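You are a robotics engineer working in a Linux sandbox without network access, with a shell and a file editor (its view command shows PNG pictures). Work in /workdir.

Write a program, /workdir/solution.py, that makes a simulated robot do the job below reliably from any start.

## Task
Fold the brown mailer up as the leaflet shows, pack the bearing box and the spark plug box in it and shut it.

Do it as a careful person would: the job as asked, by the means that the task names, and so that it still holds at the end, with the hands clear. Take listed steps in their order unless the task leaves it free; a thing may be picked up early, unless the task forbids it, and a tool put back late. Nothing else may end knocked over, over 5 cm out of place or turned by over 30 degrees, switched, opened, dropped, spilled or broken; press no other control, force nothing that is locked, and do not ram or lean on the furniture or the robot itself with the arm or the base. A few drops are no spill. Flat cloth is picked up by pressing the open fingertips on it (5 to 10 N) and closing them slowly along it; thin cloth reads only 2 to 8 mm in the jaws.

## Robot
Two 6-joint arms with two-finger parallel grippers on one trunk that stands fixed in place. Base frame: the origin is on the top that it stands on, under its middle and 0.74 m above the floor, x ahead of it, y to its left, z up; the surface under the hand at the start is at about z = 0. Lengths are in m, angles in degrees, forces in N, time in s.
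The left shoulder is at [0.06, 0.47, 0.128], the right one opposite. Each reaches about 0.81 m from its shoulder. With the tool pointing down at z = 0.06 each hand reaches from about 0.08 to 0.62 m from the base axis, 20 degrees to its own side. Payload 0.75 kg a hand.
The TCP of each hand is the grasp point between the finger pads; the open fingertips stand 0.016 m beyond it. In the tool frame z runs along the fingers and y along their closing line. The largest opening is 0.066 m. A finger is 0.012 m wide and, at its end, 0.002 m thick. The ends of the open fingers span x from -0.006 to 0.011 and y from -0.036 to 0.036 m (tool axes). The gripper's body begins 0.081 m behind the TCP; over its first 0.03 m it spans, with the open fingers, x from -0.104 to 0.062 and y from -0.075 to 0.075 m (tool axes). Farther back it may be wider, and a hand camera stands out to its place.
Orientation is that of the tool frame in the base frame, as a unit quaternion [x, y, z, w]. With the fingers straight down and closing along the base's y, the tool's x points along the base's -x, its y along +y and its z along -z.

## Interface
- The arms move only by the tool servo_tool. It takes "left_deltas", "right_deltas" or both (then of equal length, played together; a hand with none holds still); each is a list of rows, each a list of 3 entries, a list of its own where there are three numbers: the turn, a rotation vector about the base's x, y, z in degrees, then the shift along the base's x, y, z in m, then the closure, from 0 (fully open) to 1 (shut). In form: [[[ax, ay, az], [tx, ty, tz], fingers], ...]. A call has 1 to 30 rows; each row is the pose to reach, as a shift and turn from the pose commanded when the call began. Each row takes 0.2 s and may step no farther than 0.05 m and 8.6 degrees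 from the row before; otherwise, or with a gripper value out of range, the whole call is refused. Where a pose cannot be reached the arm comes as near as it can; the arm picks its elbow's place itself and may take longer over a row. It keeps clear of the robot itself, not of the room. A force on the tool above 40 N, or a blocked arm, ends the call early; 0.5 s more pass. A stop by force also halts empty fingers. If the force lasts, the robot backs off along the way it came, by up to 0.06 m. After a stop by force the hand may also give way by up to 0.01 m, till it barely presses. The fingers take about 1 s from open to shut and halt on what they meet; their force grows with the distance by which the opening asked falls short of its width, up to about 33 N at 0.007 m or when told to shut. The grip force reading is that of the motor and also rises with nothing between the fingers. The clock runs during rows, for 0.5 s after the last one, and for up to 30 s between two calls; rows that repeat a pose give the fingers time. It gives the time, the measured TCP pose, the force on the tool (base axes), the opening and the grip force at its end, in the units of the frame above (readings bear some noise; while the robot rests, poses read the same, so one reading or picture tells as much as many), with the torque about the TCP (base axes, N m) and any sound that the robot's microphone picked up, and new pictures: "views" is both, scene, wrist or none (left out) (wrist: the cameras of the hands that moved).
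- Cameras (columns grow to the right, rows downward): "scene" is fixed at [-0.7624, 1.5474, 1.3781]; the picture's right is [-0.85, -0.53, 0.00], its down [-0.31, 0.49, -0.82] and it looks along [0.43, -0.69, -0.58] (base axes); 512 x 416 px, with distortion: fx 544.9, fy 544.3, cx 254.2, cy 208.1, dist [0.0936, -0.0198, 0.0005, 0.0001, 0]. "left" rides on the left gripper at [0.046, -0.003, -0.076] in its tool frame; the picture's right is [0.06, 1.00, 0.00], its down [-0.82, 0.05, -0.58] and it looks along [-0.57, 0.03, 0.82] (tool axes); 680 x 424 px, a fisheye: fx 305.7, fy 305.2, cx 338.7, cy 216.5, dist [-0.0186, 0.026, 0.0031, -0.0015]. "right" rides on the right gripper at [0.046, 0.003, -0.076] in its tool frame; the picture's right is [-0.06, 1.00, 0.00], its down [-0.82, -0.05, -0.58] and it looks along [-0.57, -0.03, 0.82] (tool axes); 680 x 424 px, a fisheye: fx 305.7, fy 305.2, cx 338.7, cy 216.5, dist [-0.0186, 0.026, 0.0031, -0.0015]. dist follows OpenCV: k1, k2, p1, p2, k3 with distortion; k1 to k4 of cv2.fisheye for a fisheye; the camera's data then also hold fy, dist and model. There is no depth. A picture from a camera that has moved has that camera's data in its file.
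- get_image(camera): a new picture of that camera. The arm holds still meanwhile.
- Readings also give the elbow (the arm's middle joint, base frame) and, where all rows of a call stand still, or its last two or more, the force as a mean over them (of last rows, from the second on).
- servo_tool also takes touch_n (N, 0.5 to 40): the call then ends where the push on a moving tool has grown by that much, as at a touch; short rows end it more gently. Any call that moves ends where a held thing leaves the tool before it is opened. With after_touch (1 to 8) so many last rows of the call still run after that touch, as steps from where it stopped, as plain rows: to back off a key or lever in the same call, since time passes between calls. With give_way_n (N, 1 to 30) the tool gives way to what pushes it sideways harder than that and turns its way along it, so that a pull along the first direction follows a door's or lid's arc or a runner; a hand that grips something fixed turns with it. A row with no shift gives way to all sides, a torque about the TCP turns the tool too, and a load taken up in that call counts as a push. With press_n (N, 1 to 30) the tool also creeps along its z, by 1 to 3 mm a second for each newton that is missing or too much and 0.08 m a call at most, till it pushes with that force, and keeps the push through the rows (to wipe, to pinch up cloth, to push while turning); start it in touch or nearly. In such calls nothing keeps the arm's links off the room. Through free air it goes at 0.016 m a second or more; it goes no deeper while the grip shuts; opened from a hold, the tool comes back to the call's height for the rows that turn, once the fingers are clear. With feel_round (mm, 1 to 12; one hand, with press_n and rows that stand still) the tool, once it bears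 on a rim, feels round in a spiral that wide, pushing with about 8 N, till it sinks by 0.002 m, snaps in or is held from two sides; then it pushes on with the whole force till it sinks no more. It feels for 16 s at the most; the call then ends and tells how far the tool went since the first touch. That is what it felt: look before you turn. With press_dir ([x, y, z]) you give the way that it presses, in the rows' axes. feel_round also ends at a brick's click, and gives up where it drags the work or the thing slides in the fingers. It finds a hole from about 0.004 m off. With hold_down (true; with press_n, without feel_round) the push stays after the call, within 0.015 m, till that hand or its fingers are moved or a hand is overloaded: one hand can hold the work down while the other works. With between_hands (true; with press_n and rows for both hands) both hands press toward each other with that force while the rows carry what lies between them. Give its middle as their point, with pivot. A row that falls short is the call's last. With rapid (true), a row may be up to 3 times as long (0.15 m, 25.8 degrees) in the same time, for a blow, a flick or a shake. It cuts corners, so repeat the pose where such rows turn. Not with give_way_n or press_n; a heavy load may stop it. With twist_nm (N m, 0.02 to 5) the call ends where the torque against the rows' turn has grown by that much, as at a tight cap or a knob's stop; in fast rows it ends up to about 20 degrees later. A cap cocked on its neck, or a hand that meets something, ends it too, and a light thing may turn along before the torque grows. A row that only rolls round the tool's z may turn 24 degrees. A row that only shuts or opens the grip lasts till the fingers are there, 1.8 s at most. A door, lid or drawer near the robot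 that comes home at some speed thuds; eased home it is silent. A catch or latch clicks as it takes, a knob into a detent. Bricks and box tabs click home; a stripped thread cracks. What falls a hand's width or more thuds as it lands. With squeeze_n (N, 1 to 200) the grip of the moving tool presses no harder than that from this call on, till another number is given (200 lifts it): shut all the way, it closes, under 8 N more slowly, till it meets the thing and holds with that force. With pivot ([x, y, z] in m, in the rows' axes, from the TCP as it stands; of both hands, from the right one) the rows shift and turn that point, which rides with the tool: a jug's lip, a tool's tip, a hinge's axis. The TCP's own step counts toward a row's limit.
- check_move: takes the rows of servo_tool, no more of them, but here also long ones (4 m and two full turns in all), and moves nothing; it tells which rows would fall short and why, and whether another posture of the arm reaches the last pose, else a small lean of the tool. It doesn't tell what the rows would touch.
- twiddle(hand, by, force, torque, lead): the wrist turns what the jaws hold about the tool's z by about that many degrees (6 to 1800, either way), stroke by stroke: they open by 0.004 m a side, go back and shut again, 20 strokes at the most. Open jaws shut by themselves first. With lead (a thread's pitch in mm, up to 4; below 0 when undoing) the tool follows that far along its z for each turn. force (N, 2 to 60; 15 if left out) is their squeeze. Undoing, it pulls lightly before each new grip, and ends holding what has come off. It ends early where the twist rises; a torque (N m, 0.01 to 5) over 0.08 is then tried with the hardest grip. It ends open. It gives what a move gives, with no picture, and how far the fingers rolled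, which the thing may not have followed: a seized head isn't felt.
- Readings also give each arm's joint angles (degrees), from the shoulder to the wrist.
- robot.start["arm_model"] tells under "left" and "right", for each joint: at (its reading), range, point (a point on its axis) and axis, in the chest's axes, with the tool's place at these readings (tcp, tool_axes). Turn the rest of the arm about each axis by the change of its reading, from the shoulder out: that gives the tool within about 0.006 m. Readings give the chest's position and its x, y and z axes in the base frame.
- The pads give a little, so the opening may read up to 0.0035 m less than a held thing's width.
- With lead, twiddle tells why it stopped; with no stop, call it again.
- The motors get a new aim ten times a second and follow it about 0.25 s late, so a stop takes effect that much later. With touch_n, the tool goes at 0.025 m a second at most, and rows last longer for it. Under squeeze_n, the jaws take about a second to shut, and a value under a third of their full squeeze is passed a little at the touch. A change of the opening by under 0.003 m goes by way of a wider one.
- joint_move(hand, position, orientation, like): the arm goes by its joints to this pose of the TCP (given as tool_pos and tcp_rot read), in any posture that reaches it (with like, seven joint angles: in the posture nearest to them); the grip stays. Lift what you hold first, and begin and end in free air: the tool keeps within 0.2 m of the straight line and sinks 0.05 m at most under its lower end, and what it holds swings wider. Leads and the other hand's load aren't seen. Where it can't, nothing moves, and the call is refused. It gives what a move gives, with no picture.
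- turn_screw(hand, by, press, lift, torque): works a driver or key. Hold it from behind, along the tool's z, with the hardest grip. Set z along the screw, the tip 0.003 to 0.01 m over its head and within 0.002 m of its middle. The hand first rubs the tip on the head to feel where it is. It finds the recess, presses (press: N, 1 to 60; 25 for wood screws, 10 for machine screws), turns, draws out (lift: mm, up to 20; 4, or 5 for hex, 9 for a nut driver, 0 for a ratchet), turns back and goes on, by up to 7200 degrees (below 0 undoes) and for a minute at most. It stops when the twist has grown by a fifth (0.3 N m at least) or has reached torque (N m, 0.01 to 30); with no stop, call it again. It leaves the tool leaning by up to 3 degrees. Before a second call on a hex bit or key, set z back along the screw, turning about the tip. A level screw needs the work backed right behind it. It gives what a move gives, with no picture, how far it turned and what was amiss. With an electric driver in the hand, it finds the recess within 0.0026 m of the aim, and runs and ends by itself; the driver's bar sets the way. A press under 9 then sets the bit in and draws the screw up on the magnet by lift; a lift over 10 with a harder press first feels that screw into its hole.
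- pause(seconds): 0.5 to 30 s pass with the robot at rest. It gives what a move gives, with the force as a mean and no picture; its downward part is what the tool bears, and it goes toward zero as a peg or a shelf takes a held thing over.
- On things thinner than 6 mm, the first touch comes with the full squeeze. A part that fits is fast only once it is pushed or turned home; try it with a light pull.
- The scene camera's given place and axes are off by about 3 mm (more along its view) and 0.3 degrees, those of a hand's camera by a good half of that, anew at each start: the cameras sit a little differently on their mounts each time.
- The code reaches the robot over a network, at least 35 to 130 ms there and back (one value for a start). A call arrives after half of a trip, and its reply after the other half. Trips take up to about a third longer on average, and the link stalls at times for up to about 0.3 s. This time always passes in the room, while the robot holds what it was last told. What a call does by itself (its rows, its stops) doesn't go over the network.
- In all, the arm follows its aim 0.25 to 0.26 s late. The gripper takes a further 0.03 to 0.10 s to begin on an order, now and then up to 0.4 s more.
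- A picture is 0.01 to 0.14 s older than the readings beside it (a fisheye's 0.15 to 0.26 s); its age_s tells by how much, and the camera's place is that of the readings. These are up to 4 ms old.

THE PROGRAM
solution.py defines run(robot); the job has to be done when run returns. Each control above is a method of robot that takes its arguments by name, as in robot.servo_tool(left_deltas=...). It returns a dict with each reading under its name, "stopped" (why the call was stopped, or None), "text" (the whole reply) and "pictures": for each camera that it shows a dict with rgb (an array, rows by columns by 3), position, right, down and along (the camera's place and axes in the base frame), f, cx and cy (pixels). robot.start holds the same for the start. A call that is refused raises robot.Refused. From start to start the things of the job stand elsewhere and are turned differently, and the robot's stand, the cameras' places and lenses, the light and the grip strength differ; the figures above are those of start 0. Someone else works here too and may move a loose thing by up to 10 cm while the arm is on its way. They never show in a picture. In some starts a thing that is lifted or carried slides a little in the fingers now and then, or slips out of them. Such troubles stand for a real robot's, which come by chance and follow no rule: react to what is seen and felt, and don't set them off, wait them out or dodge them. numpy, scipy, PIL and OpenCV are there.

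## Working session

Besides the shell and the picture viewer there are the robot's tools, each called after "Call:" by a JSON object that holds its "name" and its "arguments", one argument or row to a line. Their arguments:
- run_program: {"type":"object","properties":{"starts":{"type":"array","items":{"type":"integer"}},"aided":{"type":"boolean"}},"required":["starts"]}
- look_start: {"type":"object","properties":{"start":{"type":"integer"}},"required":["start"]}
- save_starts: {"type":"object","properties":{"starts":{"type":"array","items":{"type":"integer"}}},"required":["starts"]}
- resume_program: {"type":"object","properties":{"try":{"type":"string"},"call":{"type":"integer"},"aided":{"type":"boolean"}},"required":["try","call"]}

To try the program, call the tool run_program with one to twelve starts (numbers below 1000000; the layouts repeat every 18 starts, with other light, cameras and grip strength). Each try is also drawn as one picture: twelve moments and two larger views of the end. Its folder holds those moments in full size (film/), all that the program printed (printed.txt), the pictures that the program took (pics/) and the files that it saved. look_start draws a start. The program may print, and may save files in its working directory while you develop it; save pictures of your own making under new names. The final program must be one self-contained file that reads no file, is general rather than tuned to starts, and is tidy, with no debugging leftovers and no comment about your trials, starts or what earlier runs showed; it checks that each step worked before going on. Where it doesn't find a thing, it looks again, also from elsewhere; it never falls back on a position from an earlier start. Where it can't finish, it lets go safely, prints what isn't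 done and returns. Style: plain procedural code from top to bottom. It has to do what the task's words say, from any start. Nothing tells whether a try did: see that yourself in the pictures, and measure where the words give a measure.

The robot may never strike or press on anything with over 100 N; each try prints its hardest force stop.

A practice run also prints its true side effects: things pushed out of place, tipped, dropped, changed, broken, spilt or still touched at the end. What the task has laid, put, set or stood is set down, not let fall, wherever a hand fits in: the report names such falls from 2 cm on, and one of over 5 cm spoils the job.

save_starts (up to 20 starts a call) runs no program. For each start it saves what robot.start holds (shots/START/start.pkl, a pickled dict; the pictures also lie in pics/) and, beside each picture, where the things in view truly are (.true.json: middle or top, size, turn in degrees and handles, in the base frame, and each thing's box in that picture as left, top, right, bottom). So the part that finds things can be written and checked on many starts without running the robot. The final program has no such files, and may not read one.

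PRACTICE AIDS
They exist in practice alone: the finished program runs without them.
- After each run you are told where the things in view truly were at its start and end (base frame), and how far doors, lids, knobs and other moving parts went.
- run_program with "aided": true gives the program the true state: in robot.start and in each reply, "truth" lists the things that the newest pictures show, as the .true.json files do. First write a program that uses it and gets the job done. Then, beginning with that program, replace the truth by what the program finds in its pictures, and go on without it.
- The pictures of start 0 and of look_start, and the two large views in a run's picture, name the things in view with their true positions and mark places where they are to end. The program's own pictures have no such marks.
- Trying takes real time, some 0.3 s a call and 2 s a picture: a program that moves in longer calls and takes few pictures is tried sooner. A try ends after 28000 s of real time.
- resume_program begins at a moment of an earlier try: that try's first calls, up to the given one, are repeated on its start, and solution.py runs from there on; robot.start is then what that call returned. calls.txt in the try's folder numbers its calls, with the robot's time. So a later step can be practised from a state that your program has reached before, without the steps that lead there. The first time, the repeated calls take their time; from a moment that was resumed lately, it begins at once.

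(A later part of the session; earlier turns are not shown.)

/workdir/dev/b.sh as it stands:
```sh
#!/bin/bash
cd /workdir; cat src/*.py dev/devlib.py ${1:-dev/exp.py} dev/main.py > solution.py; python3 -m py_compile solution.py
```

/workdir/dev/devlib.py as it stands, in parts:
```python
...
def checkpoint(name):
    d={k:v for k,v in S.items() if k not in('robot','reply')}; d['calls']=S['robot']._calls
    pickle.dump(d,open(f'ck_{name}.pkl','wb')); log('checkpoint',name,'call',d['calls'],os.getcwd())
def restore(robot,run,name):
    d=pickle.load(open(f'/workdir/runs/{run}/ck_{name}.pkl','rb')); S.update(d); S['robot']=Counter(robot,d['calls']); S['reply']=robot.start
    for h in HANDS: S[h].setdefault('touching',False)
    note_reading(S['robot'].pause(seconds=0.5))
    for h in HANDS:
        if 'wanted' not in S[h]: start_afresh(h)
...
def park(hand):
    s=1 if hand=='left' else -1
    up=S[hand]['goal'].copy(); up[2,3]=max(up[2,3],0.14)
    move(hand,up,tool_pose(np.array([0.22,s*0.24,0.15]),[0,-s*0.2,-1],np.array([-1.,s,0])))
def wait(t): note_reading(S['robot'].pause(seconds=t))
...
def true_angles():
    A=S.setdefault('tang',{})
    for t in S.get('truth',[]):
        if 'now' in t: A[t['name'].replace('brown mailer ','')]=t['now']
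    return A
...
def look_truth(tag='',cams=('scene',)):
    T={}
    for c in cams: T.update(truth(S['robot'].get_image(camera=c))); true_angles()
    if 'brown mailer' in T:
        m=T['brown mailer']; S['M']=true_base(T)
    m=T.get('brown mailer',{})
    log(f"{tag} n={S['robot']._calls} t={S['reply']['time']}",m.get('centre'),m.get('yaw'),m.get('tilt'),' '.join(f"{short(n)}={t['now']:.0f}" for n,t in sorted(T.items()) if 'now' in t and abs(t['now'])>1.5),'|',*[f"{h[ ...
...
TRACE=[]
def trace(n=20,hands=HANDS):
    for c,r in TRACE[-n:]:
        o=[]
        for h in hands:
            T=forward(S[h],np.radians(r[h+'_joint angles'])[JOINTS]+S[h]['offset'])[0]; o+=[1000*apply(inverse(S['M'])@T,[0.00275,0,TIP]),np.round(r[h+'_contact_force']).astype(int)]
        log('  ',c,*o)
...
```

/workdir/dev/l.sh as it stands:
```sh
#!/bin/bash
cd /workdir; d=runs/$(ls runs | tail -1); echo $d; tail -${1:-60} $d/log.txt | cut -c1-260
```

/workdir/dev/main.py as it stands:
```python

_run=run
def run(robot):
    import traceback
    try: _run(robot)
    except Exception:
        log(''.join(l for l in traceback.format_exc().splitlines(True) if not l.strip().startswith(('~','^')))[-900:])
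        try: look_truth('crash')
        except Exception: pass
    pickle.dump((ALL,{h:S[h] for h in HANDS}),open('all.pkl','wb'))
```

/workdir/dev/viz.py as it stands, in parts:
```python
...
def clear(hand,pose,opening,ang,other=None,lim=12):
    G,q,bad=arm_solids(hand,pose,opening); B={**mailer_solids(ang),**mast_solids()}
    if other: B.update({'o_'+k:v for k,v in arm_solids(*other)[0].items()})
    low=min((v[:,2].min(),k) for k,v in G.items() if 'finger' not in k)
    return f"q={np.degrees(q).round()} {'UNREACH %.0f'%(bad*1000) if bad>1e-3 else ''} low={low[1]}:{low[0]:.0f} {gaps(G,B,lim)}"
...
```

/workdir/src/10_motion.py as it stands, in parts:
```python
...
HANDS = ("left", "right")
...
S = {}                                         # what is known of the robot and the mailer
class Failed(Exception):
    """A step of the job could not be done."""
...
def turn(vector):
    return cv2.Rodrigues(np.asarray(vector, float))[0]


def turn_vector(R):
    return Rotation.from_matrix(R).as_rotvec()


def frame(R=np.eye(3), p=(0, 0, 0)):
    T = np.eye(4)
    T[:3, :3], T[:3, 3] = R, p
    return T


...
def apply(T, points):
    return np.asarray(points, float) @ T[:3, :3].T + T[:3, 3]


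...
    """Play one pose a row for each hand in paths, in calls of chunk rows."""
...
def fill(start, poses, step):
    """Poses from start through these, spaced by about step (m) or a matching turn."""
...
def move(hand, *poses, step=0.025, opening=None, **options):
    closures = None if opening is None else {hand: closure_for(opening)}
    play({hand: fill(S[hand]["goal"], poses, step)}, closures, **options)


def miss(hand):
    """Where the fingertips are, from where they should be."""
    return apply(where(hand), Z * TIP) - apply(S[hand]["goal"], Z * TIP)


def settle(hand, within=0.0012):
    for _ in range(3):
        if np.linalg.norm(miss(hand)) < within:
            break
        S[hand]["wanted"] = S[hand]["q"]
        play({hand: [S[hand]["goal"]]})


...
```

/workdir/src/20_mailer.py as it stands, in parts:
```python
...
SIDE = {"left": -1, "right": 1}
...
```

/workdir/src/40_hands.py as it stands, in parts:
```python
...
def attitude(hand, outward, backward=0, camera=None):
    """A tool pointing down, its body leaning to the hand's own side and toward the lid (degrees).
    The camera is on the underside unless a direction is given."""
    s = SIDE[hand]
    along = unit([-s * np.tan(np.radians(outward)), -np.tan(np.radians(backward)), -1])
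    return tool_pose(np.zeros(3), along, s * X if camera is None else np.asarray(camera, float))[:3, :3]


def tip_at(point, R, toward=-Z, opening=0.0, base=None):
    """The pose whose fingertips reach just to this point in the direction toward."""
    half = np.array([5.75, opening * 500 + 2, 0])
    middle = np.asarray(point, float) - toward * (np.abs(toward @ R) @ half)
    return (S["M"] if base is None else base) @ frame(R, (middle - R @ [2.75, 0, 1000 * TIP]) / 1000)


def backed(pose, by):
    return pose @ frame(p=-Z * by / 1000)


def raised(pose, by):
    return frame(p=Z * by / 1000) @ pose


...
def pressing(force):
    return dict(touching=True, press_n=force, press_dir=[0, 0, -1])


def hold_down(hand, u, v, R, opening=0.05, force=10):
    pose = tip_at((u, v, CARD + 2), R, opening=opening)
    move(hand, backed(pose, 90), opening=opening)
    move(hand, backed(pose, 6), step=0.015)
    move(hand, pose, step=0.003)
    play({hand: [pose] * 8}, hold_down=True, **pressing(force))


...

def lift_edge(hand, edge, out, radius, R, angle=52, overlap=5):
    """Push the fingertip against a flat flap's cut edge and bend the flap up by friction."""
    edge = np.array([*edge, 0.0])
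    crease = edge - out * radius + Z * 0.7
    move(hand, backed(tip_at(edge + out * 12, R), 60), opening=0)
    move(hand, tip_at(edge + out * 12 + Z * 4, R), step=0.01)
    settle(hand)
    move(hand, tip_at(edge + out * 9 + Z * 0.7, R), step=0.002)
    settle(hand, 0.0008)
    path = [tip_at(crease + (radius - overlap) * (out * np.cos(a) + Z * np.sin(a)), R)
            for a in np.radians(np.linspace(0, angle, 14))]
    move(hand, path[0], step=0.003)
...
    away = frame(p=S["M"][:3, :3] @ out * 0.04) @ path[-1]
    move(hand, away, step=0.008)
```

Call:
{"name": "resume_program", "arguments": {
  "try": "runs/006_start7",
  "call": 43,
  "aided": true
}}

```text
start 7: the program ran to its end; ended at 165 s after 50 calls; force stops 0; side effects: none; picture: runs/022_start7/film.png
truly, at the start (base frame, m): brown mailer middle [0.175, 0.055, 0.002], turned 107.0 degrees; bearing box middle [0.296, 0.347, 0.009], turned -43.0 degrees; brown mailer inside top [0.171, 0.053, 0.003], turned 107.0 degrees; spark plug box middle [0.167, -0.367, 0.011], turned 121.0 degrees; brown mailer left front ear middle [0.291, -0.03, 0.002], turned to -0.0 degrees (shut 90.0, open 0.0); brown mailer left wall top middle [0.222, -0.098, 0.002], turned to 0.0 degrees (shut 90.0, open 0.0); brown mailer left inner wall middle [0.232, -0.131, 0.002], turned to 0.0 degrees (shut 90.0, open 0.0); brown mailer left outer wall middle [0.211, -0.065, 0.002], turned to -0.0 degrees (shut 90.0, open 0.0); brown mailer right front ear middle [0.224, 0.19, 0.002], turned to -0.0 degrees (shut 90.0, open 0.0); brown mailer front wall middle [0.259, 0.08, 0.002], turned to 0.0 degrees (shut 90.0, open 0.0); brown mailer left back ear middle [0.126, -0.081, 0.002], turned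 to 0.0 degrees (shut 90.0, open 0.0); brown mailer right wall top middle [0.128, 0.207, 0.002], turned to 0.0 degrees (shut 90.0, open 0.0); brown mailer right outer wall middle [0.138, 0.174, 0.002], turned to -0.0 degrees (shut 90.0, open 0.0); brown mailer right inner wall middle [0.118, 0.24, 0.002], turned to 0.0 degrees (shut 90.0, open 0.0); brown mailer back wall middle [0.09, 0.029, 0.002], turned to -0.0 degrees (shut 90.0, open 0.0); brown mailer left lid wing middle [0.038, -0.097, 0.002], turned to 0.0 degrees (shut 90.0, open 0.0)
truly, at the end (base frame, m): brown mailer middle [0.161, 0.031, 0.002], turned -174.0 degrees; bearing box middle [0.296, 0.347, 0.009], turned -43.0 degrees; brown mailer inside top [0.162, 0.027, 0.003], turned -174.0 degrees; spark plug box middle [0.167, -0.367, 0.011], turned 121.0 degrees; brown mailer left lid wing middle [0.283, -0.133, 0.002], turned to -0.0 degrees (shut 90.0, open 0.0); brown mailer right front ear middle [0.039, 0.106, 0.002], turned to -0.0 degrees (shut 90.0, open 0.0); brown mailer right outer wall middle [0.037, 0.018, 0.002], turned to 0.0 degrees (shut 90.0, open 0.0); brown mailer right wall top middle [0.002, 0.015, 0.002], turned to 0.0 degrees (shut 90.0, open 0.0); brown mailer left back ear middle [0.284, -0.044, 0.002], turned to 0.1 degrees (shut 90.0, open 0.0); brown mailer right inner wall middle [-0.032, 0.012, 0.002], turned to 0.1 degrees (shut 90.0, open 0.0); brown mailer lid middle [0.179, -0.143, 0.002], turned to 0.0 degrees (shut 90.0, open 0.0); brown mailer front wall middle [0.153, 0.118, 0.002], turned to 0.0 degrees (shut 90.0, open 0.0); brown mailer tuck flap middle [0.187, -0.225, 0.002], turned to 0.1 degrees (shut 90.0, open 0.0); brown mailer back wall middle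 [0.17, -0.057, 0.002], turned to -0.0 degrees (shut 90.0, open 0.0); brown mailer right back ear middle [0.056, -0.067, 0.002], turned to 0.1 degrees (shut 90.0, open 0.0); brown mailer left outer wall middle [0.286, 0.043, 0.002], turned to 0.0 degrees (shut 90.0, open 0.0)
truly, parts that move: brown mailer left front ear turns from 90 (shut) to 0 (open) degrees: -0 at the start, -0 to -0 on the way, 0 at the end; brown mailer left wall top turns from 90 (shut) to 0 (open) degrees: 0 at the start, -0.2 to 0 on the way, -0 at the end; brown mailer left inner wall turns from 90 (shut) to 0 (open) degrees: 0 at the start, 0 to 0.3 on the way, 0 at the end; brown mailer left outer wall turns from 90 (shut) to 0 (open) degrees: -0 at the start, -0 to -0 on the way, 0 at the end; brown mailer right front ear turns from 90 (shut) to 0 (open) degrees: -0 at the start, -0 to -0 on the way, -0 at the end; brown mailer front wall turns from 90 (shut) to 0 (open) degrees: 0 at the start, 0 to 0.1 on the way, 0 at the end; brown mailer left back ear turns from 90 (shut) to 0 (open) degrees: 0 at the start, 0 to 0.1 on the way, 0.1 at the end; brown mailer right wall top turns from 90 (shut) to 0 (open) degrees: 0 at the start, -0.1 to 0.1 on the way, 0 at the end
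```

```bash
cd /workdir && dev/l.sh
```

```text
runs/022_start7
start n=45 t=71.0 [0.175, 0.055, 0.002] 107.0 0  | l:[0. 0. 0.] r:[0. 0. 0.]
end [array([-0.2, -1.3, -4.1]), array([-0.8,  7.7, -2.5])] [[[0, -2, 7], [0, -1, 10]], [[1, -2, 4], [-2, 4, 10]]]
drag n=53 t=87.0 [0.192, 0.014, 0.002] 107.0 0  | l:[ 1.  -0.3  0.2] r:[ 0.7  0.6 -4.6]
   got [ 17. -41.   0.] 0.0 of (0.02, -0.05, 0) 0
time: 84.0
left_tool_pos: [0.1374, 0.1931, 0.0189]
left_tcp_rot: [0.685, 0.711, -0.117, 0.103]
left_contact_force: [0.6, -1.8, 4.1]
left_wrist_torque: [0.28, 0.3, -0.02]
left_opening: 0.0
left_finger_force: 25.0
left_joint angles: [69.6, -5.6, 0.0, 143.8, 15.8, 26.1, -31.6]
left_elbow: [0.0699, 0.4418, 0.4321]
right_tool_pos: [0.2538, -0.1797, 0.027]
right_tcp_rot: [-0.639, 0.739, 0.157, 0.144]
right_contact_force: [-2.5, 3.7, 10.4]
right_wrist_torque: [0.07, -0.06, -0.03]
right_opening: 0.0
right_finger_force: 23.5
right_joint angles: [47.2, 2.8, 0.0, 133.3, 34.1, 29.4, -62.4]
right_elbow: [0.1101, -0.4149, 0.4251]
left joints allow a turn about the tool's z of: [140.0, -200.0]
right joints allow a turn about the tool's z of: [230.0, -110.0]
chest position: [-0.0002, 0.0, 0.1278]
chest axes: [[1.0, 0.0, 0.0001], [0.0, 1.0, 0.0], [-0.0001, 0.0, 1.0]]
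end [array([-2.3, -1.1, -3.7]), array([ 3.6,  2.6, -1.1])] [[[2, -2, 8], [1, 0, 11]], [[-5, 2, 2], [1, -5, 4]]]
drag n=61 t=101.4 [0.182, 0.016, 0.002] 82.0 0  | l:[ 0.9 -1.5 -0.9] r:[ 0.1 -0.7 -2.7]
   got [-10.   2.   0.] -24.999999999999993 of (0, 0, 0) -35
end [array([ 3.5, -2.4, -3.9]), array([-1.5,  2.7, -2.6])] [[[-3, 0, 1], [-1, 3, -3]], [[4, -3, 5], [0, 0, 7]]]
drag n=69 t=116.0 [0.179, 0.013, 0.002] 109.0 0  | l:[ 1.1 -0.4 -3.1] r:[-0.4 -0.7 -4.3]
   got [-3. -3.  0.] 27.000000000000004 of (0, 0, 0) 35
end [array([ 5.4, -2.4, -4.1]), array([-1.9,  3.4, -3.4])] [[[-1, 0, 8], [0, 0, 9]], [[0, 7, 9], [1, 5, 7]]]
drag n=77 t=133.2 [0.177, 0.012, 0.002] 140.0 0  | l:[ 1.7 -2.2 -1.6] r:[ 0.7  1.  -2. ]
   got [-2. -1.  0.] 30.999999999999993 of (0, 0, 0) 35
end [array([ 2.8, -2.8, -3.8]), array([-1.3,  1.6, -3.5])] [[[-1, 5, 3], [-3, -4, 5]], [[0, 0, 3], [0, 0, 4]]]
drag n=85 t=147.5 [0.185, 0.02, 0.002] 154.0 0  | l:[-0.4  0.4 -1.4] r:[ 1.2  0.  -2.7]
   got [8. 8. 0.] 14.000000000000025 of (0, 0, 0) 20
end [array([ 3.3, -1.7, -2.9]), array([-0.5,  0.8, -3.5])] [[[0, -1, 7], [-1, -1, 11]], [[4, 6, 2], [-5, -5, 4]]]
drag n=93 t=164.8 [0.161, 0.031, 0.002] -174.0 0  | l:[-0.4  1.3 -4.1] r:[ 0.8 -0.1 -3.1]
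   got [1.2 2.9 0. ] 32.000000000000014 of (0, 0, 0) 35
```

```bash
cd /workdir && cat > src/50_job.py <<'EOF'


# ---------------------------------------------------------------- moving the flat blank

MIDDLE = np.array([0, 0.04, 0])
SIDE_SPOTS = [((-190, 0), (190, 0))]
DRAG_SPOTS = SIDE_SPOTS + [((s * u, v), (-s * 118, -85)) for s in (-1, 1) for u, v in ((118, 85), (108, 180), (40, 258))]
DRAG_SPOTS += [((s * 40, 258), (s * 45, -92)) for s in (-1, 1)]


def facing_away(x):
    """The mailer on the robot's middle line at x, with its lid away from the robot."""
    return frame(turn(-Z * np.pi / 2), (x, 0, 0))


def off_by(goal):
    return (np.linalg.norm(apply(goal, MIDDLE) - apply(S["M"], MIDDLE)),
            turn_vector(goal[:3, :3] @ S["M"][:3, :3].T)[2])


def may_press(hand, point):
    return -SIDE[hand] * point[1] > 0.08 and -0.02 < point[0] < 0.33 and np.hypot(*point[:2]) > 0.14


def slide_blank(goal, pairs):
    """One stroke toward goal, with a fingertip of each hand pressed on an outer panel."""
    distance, angle = off_by(goal)
    steps = [(t, 0) for t in np.linspace(0, 1, int(distance / 0.008) + 2)]
    steps += [(1, t) for t in np.linspace(0, 1, int(abs(angle) / 0.04) + 2)]
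    begin, end = apply(S["M"], MIDDLE), apply(goal, MIDDLE)
    way = []
    for shift, swing in steps:
        R = turn(Z * angle * swing * 1.1) @ S["M"][:3, :3]
        way.append(frame(R, begin + (end - begin) * shift * 1.1 - R @ MIDDLE))
    best = (0, None)
    for pair in pairs:
        spots = sorted((np.array([*spot, 0]) / 1000 for spot in pair), key=lambda spot: -apply(way[0], spot)[1])
        tracks = {hand: [apply(T, spot) for T in way] for hand, spot in zip(HANDS, spots)}
        fine = [all(may_press(hand, tracks[hand][k]) for hand in HANDS) for k in range(len(way))]
        best = max(best, ((fine + [False]).index(False), tracks), key=lambda option: option[0])
    count, tracks = best
    if count < 2:
        raise Failed("the blank lies where the hands cannot move it")

    def go(rows, height, step, **options):
        paths = {}
        for hand in HANDS:
            R = attitude(hand, 20, 0, (SIDE[hand], -1, 0))
            poses = [tip_at(Z * height, R, base=frame(goal[:3, :3], tracks[hand][k])) for k in rows]
            paths[hand] = fill(S[hand]["goal"], poses, step)
        play(paths, dict.fromkeys(HANDS, 1.0), **options)

    go([0], 60, 0.025)
    go([0], 11, 0.012)
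    go([0], 5, 0.003)
    go([0] * 5 + list(range(count)), 5, 0.02, **pressing(3))
    go([count - 1], 20, 0.007)
    go([count - 1], 60, 0.02)
EOF
cat > dev/exp.py <<'EOF'
def run(robot):
    restore(robot,'006_start7','cal'); look_truth('start')
    goal=facing_away(0.15)
    for k in range(7):
        d,a=off_by(goal)
        if d<0.012 and abs(a)<0.07: break
        slide_blank(goal,DRAG_SPOTS); look_truth('drag')
    park('left'); park('right'); look_truth('parked'); checkpoint('a')
    hold_down('left',-45,-35,attitude('left',30)); look_truth('held')
    R=attitude('right',45,0,-Y); TRACE.clear()
    lift_edge('right',(136.5,187),X,54,R); trace(20); look_truth('lifted',('scene','right'))
    checkpoint('b')
EOF
dev/b.sh
```

```text
(no output)
```

Call:
{"name": "resume_program", "arguments": {
  "try": "runs/006_start7",
  "call": 43,
  "aided": true
}}

```text
start 7: the program ran to its end; ended at 169 s after 49 calls; force stops 0; side effects: mailer is still touched; mailer front is still touched; picture: runs/023_start7/film.png
truly, at the start (base frame, m): brown mailer middle [0.175, 0.055, 0.002], turned 107.0 degrees; bearing box middle [0.296, 0.347, 0.009], turned -43.0 degrees; brown mailer inside top [0.171, 0.053, 0.003], turned 107.0 degrees; spark plug box middle [0.167, -0.367, 0.011], turned 121.0 degrees; brown mailer left front ear middle [0.291, -0.03, 0.002], turned to -0.0 degrees (shut 90.0, open 0.0); brown mailer left wall top middle [0.222, -0.098, 0.002], turned to 0.0 degrees (shut 90.0, open 0.0); brown mailer left inner wall middle [0.232, -0.131, 0.002], turned to 0.0 degrees (shut 90.0, open 0.0); brown mailer left outer wall middle [0.211, -0.065, 0.002], turned to -0.0 degrees (shut 90.0, open 0.0); brown mailer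 right front ear middle [0.224, 0.19, 0.002], turned to -0.0 degrees (shut 90.0, open 0.0); brown mailer front wall middle [0.259, 0.08, 0.002], turned to 0.0 degrees (shut 90.0, open 0.0); brown mailer left back ear middle [0.126, -0.081, 0.002], turned to 0.0 degrees (shut 90.0, open 0.0); brown mailer right wall top middle [0.128, 0.207, 0.002], turned to 0.0 degrees (shut 90.0, open 0.0); brown mailer right outer wall middle [0.138, 0.174, 0.002], turned to -0.0 degrees (shut 90.0, open 0.0); brown mailer right inner wall middle [0.118, 0.24, 0.002], turned to 0.0 degrees (shut 90.0, open 0.0); brown mailer back wall middle [0.09, 0.029, 0.002], turned to -0.0 degrees (shut 90.0, open 0.0); brown mailer left lid wing middle [0.038, -0.097, 0.002], turned to 0.0 degrees (shut 90.0, open 0.0)
truly, at the end (base frame, m): brown mailer middle [0.153, 0.0, 0.002], turned -91.0 degrees; bearing box middle [0.296, 0.347, 0.009], turned -43.0 degrees; brown mailer inside top [0.157, 0.0, 0.003], turned -91.0 degrees; spark plug box middle [0.167, -0.367, 0.011], turned 121.0 degrees; brown mailer front wall middle [0.065, 0.002, 0.002], turned to 0.0 degrees (shut 90.0, open 0.0); brown mailer right lid wing middle [0.325, -0.109, 0.002], turned to -0.0 degrees (shut 90.0, open 0.0); brown mailer left front ear middle [0.068, 0.117, 0.002], turned to 0.0 degrees (shut 90.0, open 0.0); brown mailer left outer wall middle [0.155, 0.125, 0.002], turned to 0.0 degrees (shut 90.0, open 0.0); brown mailer right back ear middle [0.237, -0.117, 0.002], turned to 0.2 degrees (shut 90.0, open 0.0); brown mailer left wall top middle [0.156, 0.16, 0.002], turned to -0.1 degrees (shut 90.0, open 0.0); brown mailer back wall middle [0.241, -0.002, 0.002], turned to -0.0 degrees (shut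 90.0, open 0.0); brown mailer left back ear middle [0.242, 0.113, 0.002], turned to 0.2 degrees (shut 90.0, open 0.0); brown mailer left inner wall middle [0.157, 0.194, 0.002], turned to 0.1 degrees (shut 90.0, open 0.0); brown mailer right front ear middle [0.064, -0.113, 0.002], turned to 0.3 degrees (shut 90.0, open 0.0); brown mailer lid middle [0.327, -0.004, 0.002], turned to -0.0 degrees (shut 90.0, open 0.0); brown mailer right outer wall middle [0.15, -0.125, 0.002], turned to 0.0 degrees (shut 90.0, open 0.0)
truly, parts that move: brown mailer left front ear turns from 90 (shut) to 0 (open) degrees: -0 at the start, -0 to 0.2 on the way, 0 at the end; brown mailer left wall top turns from 90 (shut) to 0 (open) degrees: 0 at the start, -0.2 to 0 on the way, -0.1 at the end; brown mailer left inner wall turns from 90 (shut) to 0 (open) degrees: 0 at the start, 0 to 0.2 on the way, 0.1 at the end; brown mailer left outer wall turns from 90 (shut) to 0 (open) degrees: -0 at the start, -0 to -0 on the way, 0 at the end; brown mailer right front ear turns from 90 (shut) to 0 (open) degrees: -0 at the start, -0.1 to 0.3 on the way, 0.3 at the end; brown mailer front wall turns from 90 (shut) to 0 (open) degrees: 0 at the start, 0 to 0.1 on the way, 0 at the end; brown mailer left back ear turns from 90 (shut) to 0 (open) degrees: 0 at the start, -0.1 to 0.3 on the way, 0.2 at the end; brown mailer right wall top turns from 90 (shut) to 0 (open) degrees: 0 at the start, -0.2 to 0 on the way, -0.1 at the end
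```

```bash
cd /workdir && dev/l.sh
```

```text
runs/023_start7
start n=45 t=71.0 [0.175, 0.055, 0.002] 107.0 0  | l:[0. 0. 0.] r:[0. 0. 0.]
drag n=53 t=89.4 [0.201, 0.032, 0.002] 156.0 0  | l:[-0.1  0.  -1.3] r:[ 0.1  2.  -6.5]
drag n=60 t=105.5 [0.158, 0.044, 0.002] -171.0 0  | l:[-0.1  0.3 -3.9] r:[ 0.2 -0.2 -5.6]
drag n=68 t=125.1 [0.149, 0.008, 0.002] -98.0 0  | l:[ 0.7 -0.1 -4.2] r:[ 0.2  0.6 -3.5]
drag n=75 t=137.9 [0.152, 0.003, 0.002] -91.0 0  | l:[ 0.7 -1.5 -2.1] r:[-0.  -0.5 -0.2]
parked n=78 t=142.7 [0.152, 0.003, 0.002] -91.0 0  | l:[-2.6  1.5  0.1] r:[ 0.3 -0.7 -1.6]
checkpoint a call 78 /workdir/runs/023_start7
held n=83 t=151.7 [0.153, 0.0, 0.002] -91.0 0  | l:[ 1.  -5.9 -2.4] r:[ 0.7 -0.3 -0.5]
   84 [-41.9 -34.5   4.8] [-1  6 14] [191.1 182.7  39. ] [-4 -1 -1]
   85 [-41.9 -34.5   4.8] [ 0  6 13] [150.  186.7   3.5] [ 3  0 -1]
   86 [-41.9 -34.5   4.8] [-1  5 13] [148.3 187.2   4.4] [ 1  1 -1]
   87 [-41.9 -34.5   4.8] [-1  6 14] [145.3 187.1   2.3] [2 0 0]
   88 [-41.9 -34.5   4.8] [-2  6 13] [131.9 186.9   1.7] [-3 -2  1]
   89 [-41.9 -34.5   4.8] [ 0  6 14] [112.4 186.7  35.2] [ 6  3 -3]
   90 [-41.9 -34.5   4.8] [ 0  5 13] [152.1 185.7  39.1] [ 3  1 -5]
lifted n=92 t=168.4 [0.153, 0.0, 0.002] -91.0 0  | l:[ 1.4 -6.  -2.8] r:[-1.3  0.6 -1.7]
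checkpoint b call 92 /workdir/runs/023_start7
```

```bash
cd /workdir && python3 - <<'EOF'
s=open('src/40_hands.py').read()
a=s.index('def lift_edge')
s=s[:a]+'''def lift_edge(hand, edge, out, radius, R, angle=55, overlap=3):
    """Push the fingertip against a flat flap's cut edge and bend the flap up by friction."""
    edge = np.array([*edge, 0.0])
    beside = tip_at(edge + out * 9 + Z * 3, R)
    move(hand, backed(beside, 60), opening=0)
    move(hand, raised(beside, 5), step=0.012)
    move(hand, beside, step=0.003)
    play({hand: [beside] * 4}, **pressing(1))
    bench = 3 + 1000 * miss(hand)[2]
    move(hand, raised(beside, 3), step=0.003)
    crease = edge - out * radius + Z * (bench + 1.0)
    move(hand, tip_at(crease + out * (radius + 7), R), step=0.002)
    settle(hand, 0.0008)
    path = [tip_at(crease + (radius - overlap + 2) * (out * np.cos(a) + Z * np.sin(a)), R)
            for a in np.radians(np.linspace(0, angle, 14))]
    move(hand, path[0], step=0.002)
    move(hand, *path[1:], step=0.005, rest=6)
    away = frame(p=S["M"][:3, :3] @ out * 0.04) @ path[-1]
    move(hand, away, step=0.008)
'''
open('src/40_hands.py','w').write(s)
EOF
cat > dev/exp.py <<'EOF'
def run(robot):
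    restore(robot,'023_start7','a'); look_truth('start')
    hold_down('left',-45,-35,attitude('left',30)); look_truth('held')
    R=attitude('right',14,0,-Y); TRACE.clear()
    lift_edge('right',(136.5,177),X,54,R); trace(20,['right']); A=look_truth('lifted',('scene','right'))
    checkpoint('b')
    if true_angles().get('right lid wing',0)<8: return
    R=attitude('right',45,0,-Y)
    move('right',tip_at((175,180,40),R)); move('right',tip_at((146,180,4),R),step=0.008); move('right',tip_at((126,180,4),R),step=0.004); look_truth('under')
    def at(t,u,r=124): return tip_at((u,56.5+r*np.cos(np.radians(t)),4+r*np.sin(np.radians(t))),R)
    for t0,t1 in ((0,20),(20,45),(45,70),(70,95)):
        move('right',*[at(t,126-t*0.3) for t in range(t0+5,t1+1,5)],step=0.008); look_truth(f'up{t1}')
    wait(10)
    move('right',*[at(t,100) for t in range(90,39,-5)],at(40,170),step=0.012); look_truth('rel'); checkpoint('c')
EOF
dev/b.sh
```

```text
(no output)
```

Call:
{"name": "resume_program", "arguments": {
  "try": "runs/023_start7",
  "call": 78,
  "aided": true
}}

```text
start 7: the program ran to its end; ended at 176 s after 21 calls; force stops 0; side effects: mailer is still touched; mailer front is still touched; picture: runs/024_start7/film.png
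truly, at the start (base frame, m): brown mailer middle [0.175, 0.055, 0.002], turned 107.0 degrees; bearing box middle [0.296, 0.347, 0.009], turned -43.0 degrees; brown mailer inside top [0.171, 0.053, 0.003], turned 107.0 degrees; spark plug box middle [0.167, -0.367, 0.011], turned 121.0 degrees; brown mailer left front ear middle [0.291, -0.03, 0.002], turned to -0.0 degrees (shut 90.0, open 0.0); brown mailer left wall top middle [0.222, -0.098, 0.002], turned to 0.0 degrees (shut 90.0, open 0.0); brown mailer left inner wall middle [0.232, -0.131, 0.002], turned to 0.0 degrees (shut 90.0, open 0.0); brown mailer left outer wall middle [0.211, -0.065, 0.002], turned to -0.0 degrees (shut 90.0, open 0.0); brown mailer right front ear middle [0.224, 0.19, 0.002], turned to -0.0 degrees (shut 90.0, open 0.0); brown mailer front wall middle [0.259, 0.08, 0.002], turned to 0.0 degrees (shut 90.0, open 0.0); brown mailer left back ear middle [0.126, -0.081, 0.002], turned to 0.0 degrees (shut 90.0, open 0.0); brown mailer right wall top middle [0.128, 0.207, 0.002], turned to 0.0 degrees (shut 90.0, open 0.0); brown mailer right outer wall middle [0.138, 0.174, 0.002], turned to -0.0 degrees (shut 90.0, open 0.0); brown mailer right inner wall middle [0.118, 0.24, 0.002], turned to 0.0 degrees (shut 90.0, open 0.0); brown mailer back wall middle [0.09, 0.029, 0.002], turned to -0.0 degrees (shut 90.0, open 0.0); brown mailer left lid wing middle [0.038, -0.097, 0.002], turned to 0.0 degrees (shut 90.0, open 0.0)
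truly, at the end (base frame, m): brown mailer middle [0.153, 0.0, 0.002], turned -91.0 degrees; bearing box middle [0.296, 0.347, 0.009], turned -43.0 degrees; brown mailer inside top [0.157, -0.001, 0.003], turned -91.0 degrees; spark plug box middle [0.167, -0.367, 0.011], turned 121.0 degrees; brown mailer front wall middle [0.066, 0.001, 0.002], turned to 0.0 degrees (shut 90.0, open 0.0); brown mailer right lid wing middle [0.326, -0.109, 0.002], turned to 0.1 degrees (shut 90.0, open 0.0); brown mailer left front ear middle [0.069, 0.116, 0.002], turned to 0.0 degrees (shut 90.0, open 0.0); brown mailer left outer wall middle [0.156, 0.125, 0.002], turned to 0.0 degrees (shut 90.0, open 0.0); brown mailer right back ear middle [0.238, -0.117, 0.002], turned to 0.2 degrees (shut 90.0, open 0.0); brown mailer left wall top middle [0.157, 0.159, 0.002], turned to -0.1 degrees (shut 90.0, open 0.0); brown mailer back wall middle [0.242, -0.002, 0.002], turned to 0.0 degrees (shut 90.0, open 0.0); brown mailer left back ear middle [0.242, 0.113, 0.002], turned to 0.2 degrees (shut 90.0, open 0.0); brown mailer left inner wall middle [0.157, 0.194, 0.002], turned to 0.1 degrees (shut 90.0, open 0.0); brown mailer lid middle [0.328, -0.004, 0.002], turned to -0.0 degrees (shut 90.0, open 0.0); brown mailer right front ear middle [0.065, -0.114, 0.002], turned to 0.2 degrees (shut 90.0, open 0.0); brown mailer right outer wall middle [0.151, -0.125, 0.002], turned to 0.0 degrees (shut 90.0, open 0.0)
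truly, parts that move: brown mailer left front ear turns from 90 (shut) to 0 (open) degrees: -0 at the start, -0 to 0.2 on the way, 0 at the end; brown mailer left wall top turns from 90 (shut) to 0 (open) degrees: 0 at the start, -0.2 to 0 on the way, -0.1 at the end; brown mailer left inner wall turns from 90 (shut) to 0 (open) degrees: 0 at the start, 0 to 0.2 on the way, 0.1 at the end; brown mailer left outer wall turns from 90 (shut) to 0 (open) degrees: -0 at the start, -0 to -0 on the way, 0 at the end; brown mailer right front ear turns from 90 (shut) to 0 (open) degrees: -0 at the start, -0.1 to 0.3 on the way, 0.2 at the end; brown mailer front wall turns from 90 (shut) to 0 (open) degrees: 0 at the start, 0 to 0.1 on the way, 0 at the end; brown mailer left back ear turns from 90 (shut) to 0 (open) degrees: 0 at the start, -0.1 to 0.3 on the way, 0.2 at the end; brown mailer right wall top turns from 90 (shut) to 0 (open) degrees: 0 at the start, -0.2 to 0 on the way, -0.1 at the end
```

```bash
cd /workdir && dev/l.sh
```

```text
runs/024_start7
start n=80 t=143.9 [0.152, 0.003, 0.002] -91.0 0  | l:[-2.7  1.4  0.1] r:[ 0.3 -0.8 -1.4]
held n=85 t=152.8 [0.153, 0.0, 0.002] -91.0 0  | l:[ 2.3 -4.7 -2.7] r:[ 0.7 -0.3 -0.5]
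   86 [161.3 173.2  58.1] [-5 -4 -2]
   87 [147.2 175.7   5.9] [-5 -5  0]
   88 [146.8 175.9   3.8] [-6 -4 -2]
   89 [145.3 176.4   4.1] [-2 -2  5]
   90 [145.  176.6   4.5] [1 0 2]
   91 [143.3 178.1   4.9] [-4 -4 -1]
   92 [143.9 176.6   3.6] [7 5 1]
   93 [141.9 178.2   6.8] [3 2 1]
   94 [143.7 176.7   4.6] [4 3 0]
   95 [135.8 177.9   7.9] [-4 -1 -1]
   96 [113.2 175.5  44.3] [ 0 -1 -1]
   97 [153.  178.2  45.1] [ 4  3 -2]
lifted n=99 t=175.3 [0.153, 0.0, 0.002] -91.0 0  | l:[ 2.4 -5.1 -2.6] r:[ 1.2 -0.2 -3.6]
checkpoint b call 99 /workdir/runs/024_start7
```

```bash
cd /workdir && ls && ls src dev runs | head -100 && cat src/10_motion.py
```

```text
__pycache__
dev
pics
runs
shots
solution.py
src
start0
view
dev:
__pycache__
avg.png
b.sh
cal3.pkl
cam.py
devlib.py
exp.py
flat.py
k.py
kin.py
l.sh
main.py
mont.py
off.py
p.sh
t1.py
t2.py
t3.py
t4.py
t5.py
t6.py
t7.py
t8.py
viz.py

runs:
002_start7
003_start3
004_start3
005_start6
006_start7
007_start7
008_start7
009_start7
010_start7
011_start7
012_start7
013_start7
014_start7
015_start7
016_start7
017_start7
018_start7
019_start7
020_start7
021_start7
022_start7
023_start7
024_start7

src:
10_motion.py
20_mailer.py
40_hands.py
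50_job.py
import numpy as np
import cv2
from scipy.ndimage import map_coordinates
from scipy.spatial.transform import Rotation

HANDS = ("left", "right")
JOINTS = [0, 1, 3, 4, 5, 6]                    # the third listed joint is rigid
FRICTION = np.radians([0.1, 0.7, 0.52, 0.2, 0.26, 0.2])      # half width of each joint's dead band
SOFTNESS = np.radians([0.2, 0.33, 0.23, 0.65, 0.65, 0.65])    # how far each joint gives for 1 N m
OPEN_WIDTH = 0.066
TIP = 0.016                                    # fingertips beyond the TCP
X, Y, Z = np.eye(3)

S = {}                                         # what is known of the robot and the mailer


class Failed(Exception):
    """A step of the job could not be done."""


# ---------------------------------------------------------------- geometry

def unit(v):
    v = np.asarray(v, float)
    return v / np.linalg.norm(v)


def turn(vector):
    return cv2.Rodrigues(np.asarray(vector, float))[0]


def turn_vector(R):
    return Rotation.from_matrix(R).as_rotvec()


def frame(R=np.eye(3), p=(0, 0, 0)):
    T = np.eye(4)
    T[:3, :3], T[:3, 3] = R, p
    return T


def inverse(T):
    return frame(T[:3, :3].T, -T[:3, :3].T @ T[:3, 3])


def apply(T, points):
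    return np.asarray(points, float) @ T[:3, :3].T + T[:3, 3]


def hinge(axis, point, angle):
    R = turn(np.asarray(axis) * angle)
    return frame(R, point - R @ point)


def nudge(six):
    return frame(turn(six[:3]), six[3:])


def blend(A, B, t):
    """The pose part of the way from A to B, with the fingertips on a straight line."""
    R = turn(turn_vector(B[:3, :3] @ A[:3, :3].T) * t) @ A[:3, :3]
    tip = (1 - t) * apply(A, Z * TIP) + t * apply(B, Z * TIP)
    return frame(R, tip - R @ Z * TIP)


# ---------------------------------------------------------------- the arms

def forward(arm, q):
    """The tool's pose at joint angles q, and the joints' points and axes."""
    T, points, axes = np.eye(4), [], []
    for axis, point, angle in zip(arm["axes"], arm["points"], q - arm["at"]):
        points.append(apply(T, point))
        axes.append(T[:3, :3] @ axis)
        T = T @ hinge(axis, point, angle)
    return T @ arm["tool"], np.array(points), np.array(axes)


def jacobian(T, points, axes):
    return np.vstack([np.cross(axes, T[:3, 3] - points).T, axes.T])


def solve_joints(arm, goal, q, calm=0.0):
    """Joint angles near q for the pose goal, and by how much (m) they miss it.
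    With calm, the tool leans a little off rather than spin the forearm where the wrist is straight."""
    weight, begin = np.array([1, 1, 1, 0.1, 0.1, 0.1]), q
    stay = np.diag([0, 0, 0, calm, 0, 0]) ** 2
    tip = frame(p=Z * TIP)
    for _ in range(40):
        T, points, axes = forward(arm, q)
        T = T @ tip
        error = np.r_[(goal @ tip)[:3, 3] - T[:3, 3], turn_vector(goal[:3, :3] @ T[:3, :3].T)] * weight
        J = jacobian(T, points, axes) * weight[:, None]
        step = np.linalg.solve(J.T @ J + stay + 1e-6 * np.eye(6), J.T @ error + stay @ (begin - q))
        if np.abs(step).max() < 2e-5:
            break
        q = np.clip(q + step * min(1, 0.3 / np.abs(step).max()), *arm["limits"])
    return q, max(np.linalg.norm(error[:3]), np.linalg.norm(error[3:]) / 4)


def read_pose(reply, hand):
    return frame(Rotation.from_quat(reply[hand + "_tcp_rot"]).as_matrix(), reply[hand + "_tool_pos"])


def note_reading(reply):
    """Keep each arm's joint angles, and in free air the aim that they lag behind, which the force tells."""
    S["reply"] = reply
    for hand in HANDS:
        arm = S[hand]
        q = np.radians(reply[hand + "_joint angles"])[JOINTS]
        arm["q"] = q = (q + solve_joints(arm, read_pose(reply, hand), q)[0]) / 2
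        _, points, axes = forward(arm, q)
        torques = np.cross(axes, points[4] - points) @ reply[hand + "_contact_force"]
        torques[3:] = axes[3:] @ reply[hand + "_wrist_torque"]
        if not arm["touching"] and (np.abs(SOFTNESS * torques)[1:3] < 1.6 * FRICTION[1:3]).all():
            arm["aim"] = q - SOFTNESS * torques
        arm["opening"] = reply[hand + "_opening"]


def set_up_arms(robot):
    S["robot"] = robot
    chest = np.array(robot.start["chest position"])
    for hand in HANDS:
        model = robot.start["arm_model"][hand]
        tool = Rotation.from_matrix(np.array(model["tool_axes"]).T).as_matrix()
        limits = np.radians(model["range"])[JOINTS]
        limits[1, 0] = np.radians(-30)          # farther back the elbow may meet a wall
        S[hand] = dict(at=np.radians(model["at"])[JOINTS], points=np.array(model["point"])[JOINTS] + chest,
                       axes=np.array([unit(model["axis"][j]) for j in JOINTS]),
                       tool=frame(tool, model["tcp"] + chest), limits=(limits[:, 0] + 0.02, limits[:, 1] - 0.02),
                       offset=np.zeros(6), closure=0.0, touching=False, aim=np.radians(model["at"])[JOINTS])
    note_reading(robot.start)
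    for hand in HANDS:
        start_afresh(hand)


def where(hand):
    """The tool's true pose: the read joint angles with their calibrated offsets."""
    arm = S[hand]
    return forward(arm, arm["q"] + arm["offset"])[0]


def start_afresh(hand):
    S[hand].update(goal=where(hand), wanted=S[hand]["q"])


def closure_for(opening):
    return float(np.clip(1 - opening / OPEN_WIDTH, 0, 1))


def plan_rows(hand, poses):
    """Joint aims that bring the tool to these poses in spite of the joints' dead bands."""
    arm = S[hand]
    q, lead, aims = arm["wanted"], np.zeros(6), []
    for pose in poses:
        wanted, miss = solve_joints(arm, pose, q + arm["offset"], calm=0.015)
        if miss > 0.004:
            raise Failed(f"the {hand} hand cannot reach {pose[:3, 3].round(3)}")
        pace = np.clip((wanted - arm["offset"] - q) / 0.0012, -1, 1)
        lead += np.abs(pace) * (np.sign(pace) * FRICTION - lead)
        q = wanted - arm["offset"]
        aims.append(q + lead)
    return aims + [q + lead, q]


def play(paths, closures=None, touching=False, rest=0, chunk=30, **options):
    """Play one pose a row for each hand in paths, in calls of chunk rows."""
    plans = {hand: plan_rows(hand, poses) for hand, poses in paths.items()}
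    count = max(len(aims) for aims in plans.values()) + rest
    grips = {hand: np.atleast_1d((closures or {}).get(hand, S[hand]["closure"])) for hand in paths}
    for part in np.array_split(np.arange(count), int(np.ceil(count / chunk))):
        rows = {}
        for hand, aims in plans.items():
            arm = S[hand]
            begin = forward(arm, arm["aim"])[0]
            rows[hand + "_deltas"] = []
            for k in part:
                arm["aim"], arm["touching"] = aims[min(k, len(aims) - 1)], touching
                T = forward(arm, arm["aim"])[0]
                arm["closure"] = float(grips[hand][min(k, len(grips[hand]) - 1)])
                rows[hand + "_deltas"].append([np.degrees(turn_vector(T[:3, :3] @ begin[:3, :3].T)).tolist(),
                                               (T[:3, 3] - begin[:3, 3]).tolist(), arm["closure"]])
        reply = S["robot"].servo_tool(**rows, **{"views": "none", **options})
        note_reading(reply)
        short = [key for key in reply if "out of reach" in key]
        if reply["stopped"] or short:
            for hand in paths:
                S[hand]["aim"] = S[hand]["q"]
                start_afresh(hand)
            raise Failed(reply["stopped"] or short[0] + ": " + str(reply[short[0]]))
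    for hand in paths:
        S[hand].update(goal=paths[hand][-1], wanted=plans[hand][-1])


def fill(start, poses, step):
    """Poses from start through these, spaced by about step (m) or a matching turn."""
    path = []
    for pose in poses:
        shift = np.linalg.norm(apply(pose, Z * TIP) - apply(start, Z * TIP))
        angle = np.degrees(np.linalg.norm(turn_vector(pose[:3, :3] @ start[:3, :3].T)))
        count = int(max(shift / step, angle / min(6.0, 2 + 300 * step)) + 0.999) or 1
        path += [blend(start, pose, (k + 1) / count) for k in range(count)]
        start = pose
    return path


def move(hand, *poses, step=0.025, opening=None, **options):
    closures = None if opening is None else {hand: closure_for(opening)}
    play({hand: fill(S[hand]["goal"], poses, step)}, closures, **options)


def miss(hand):
    """Where the fingertips are, from where they should be."""
    return apply(where(hand), Z * TIP) - apply(S[hand]["goal"], Z * TIP)


def settle(hand, within=0.0012):
    for _ in range(3):
        if np.linalg.norm(miss(hand)) < within:
            break
        S[hand]["wanted"] = S[hand]["q"]
        play({hand: [S[hand]["goal"]]})


def tool_pose(point, along, camera_side, grasp=(0, 0, TIP)):
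    """The tool pointing along, its camera toward camera_side, and its point grasp at point."""
    z = unit(along)
    x = unit(camera_side - z * np.dot(camera_side, z))
    R = np.column_stack([x, np.cross(z, x), z])
    return frame(R, point - R @ grasp)
```

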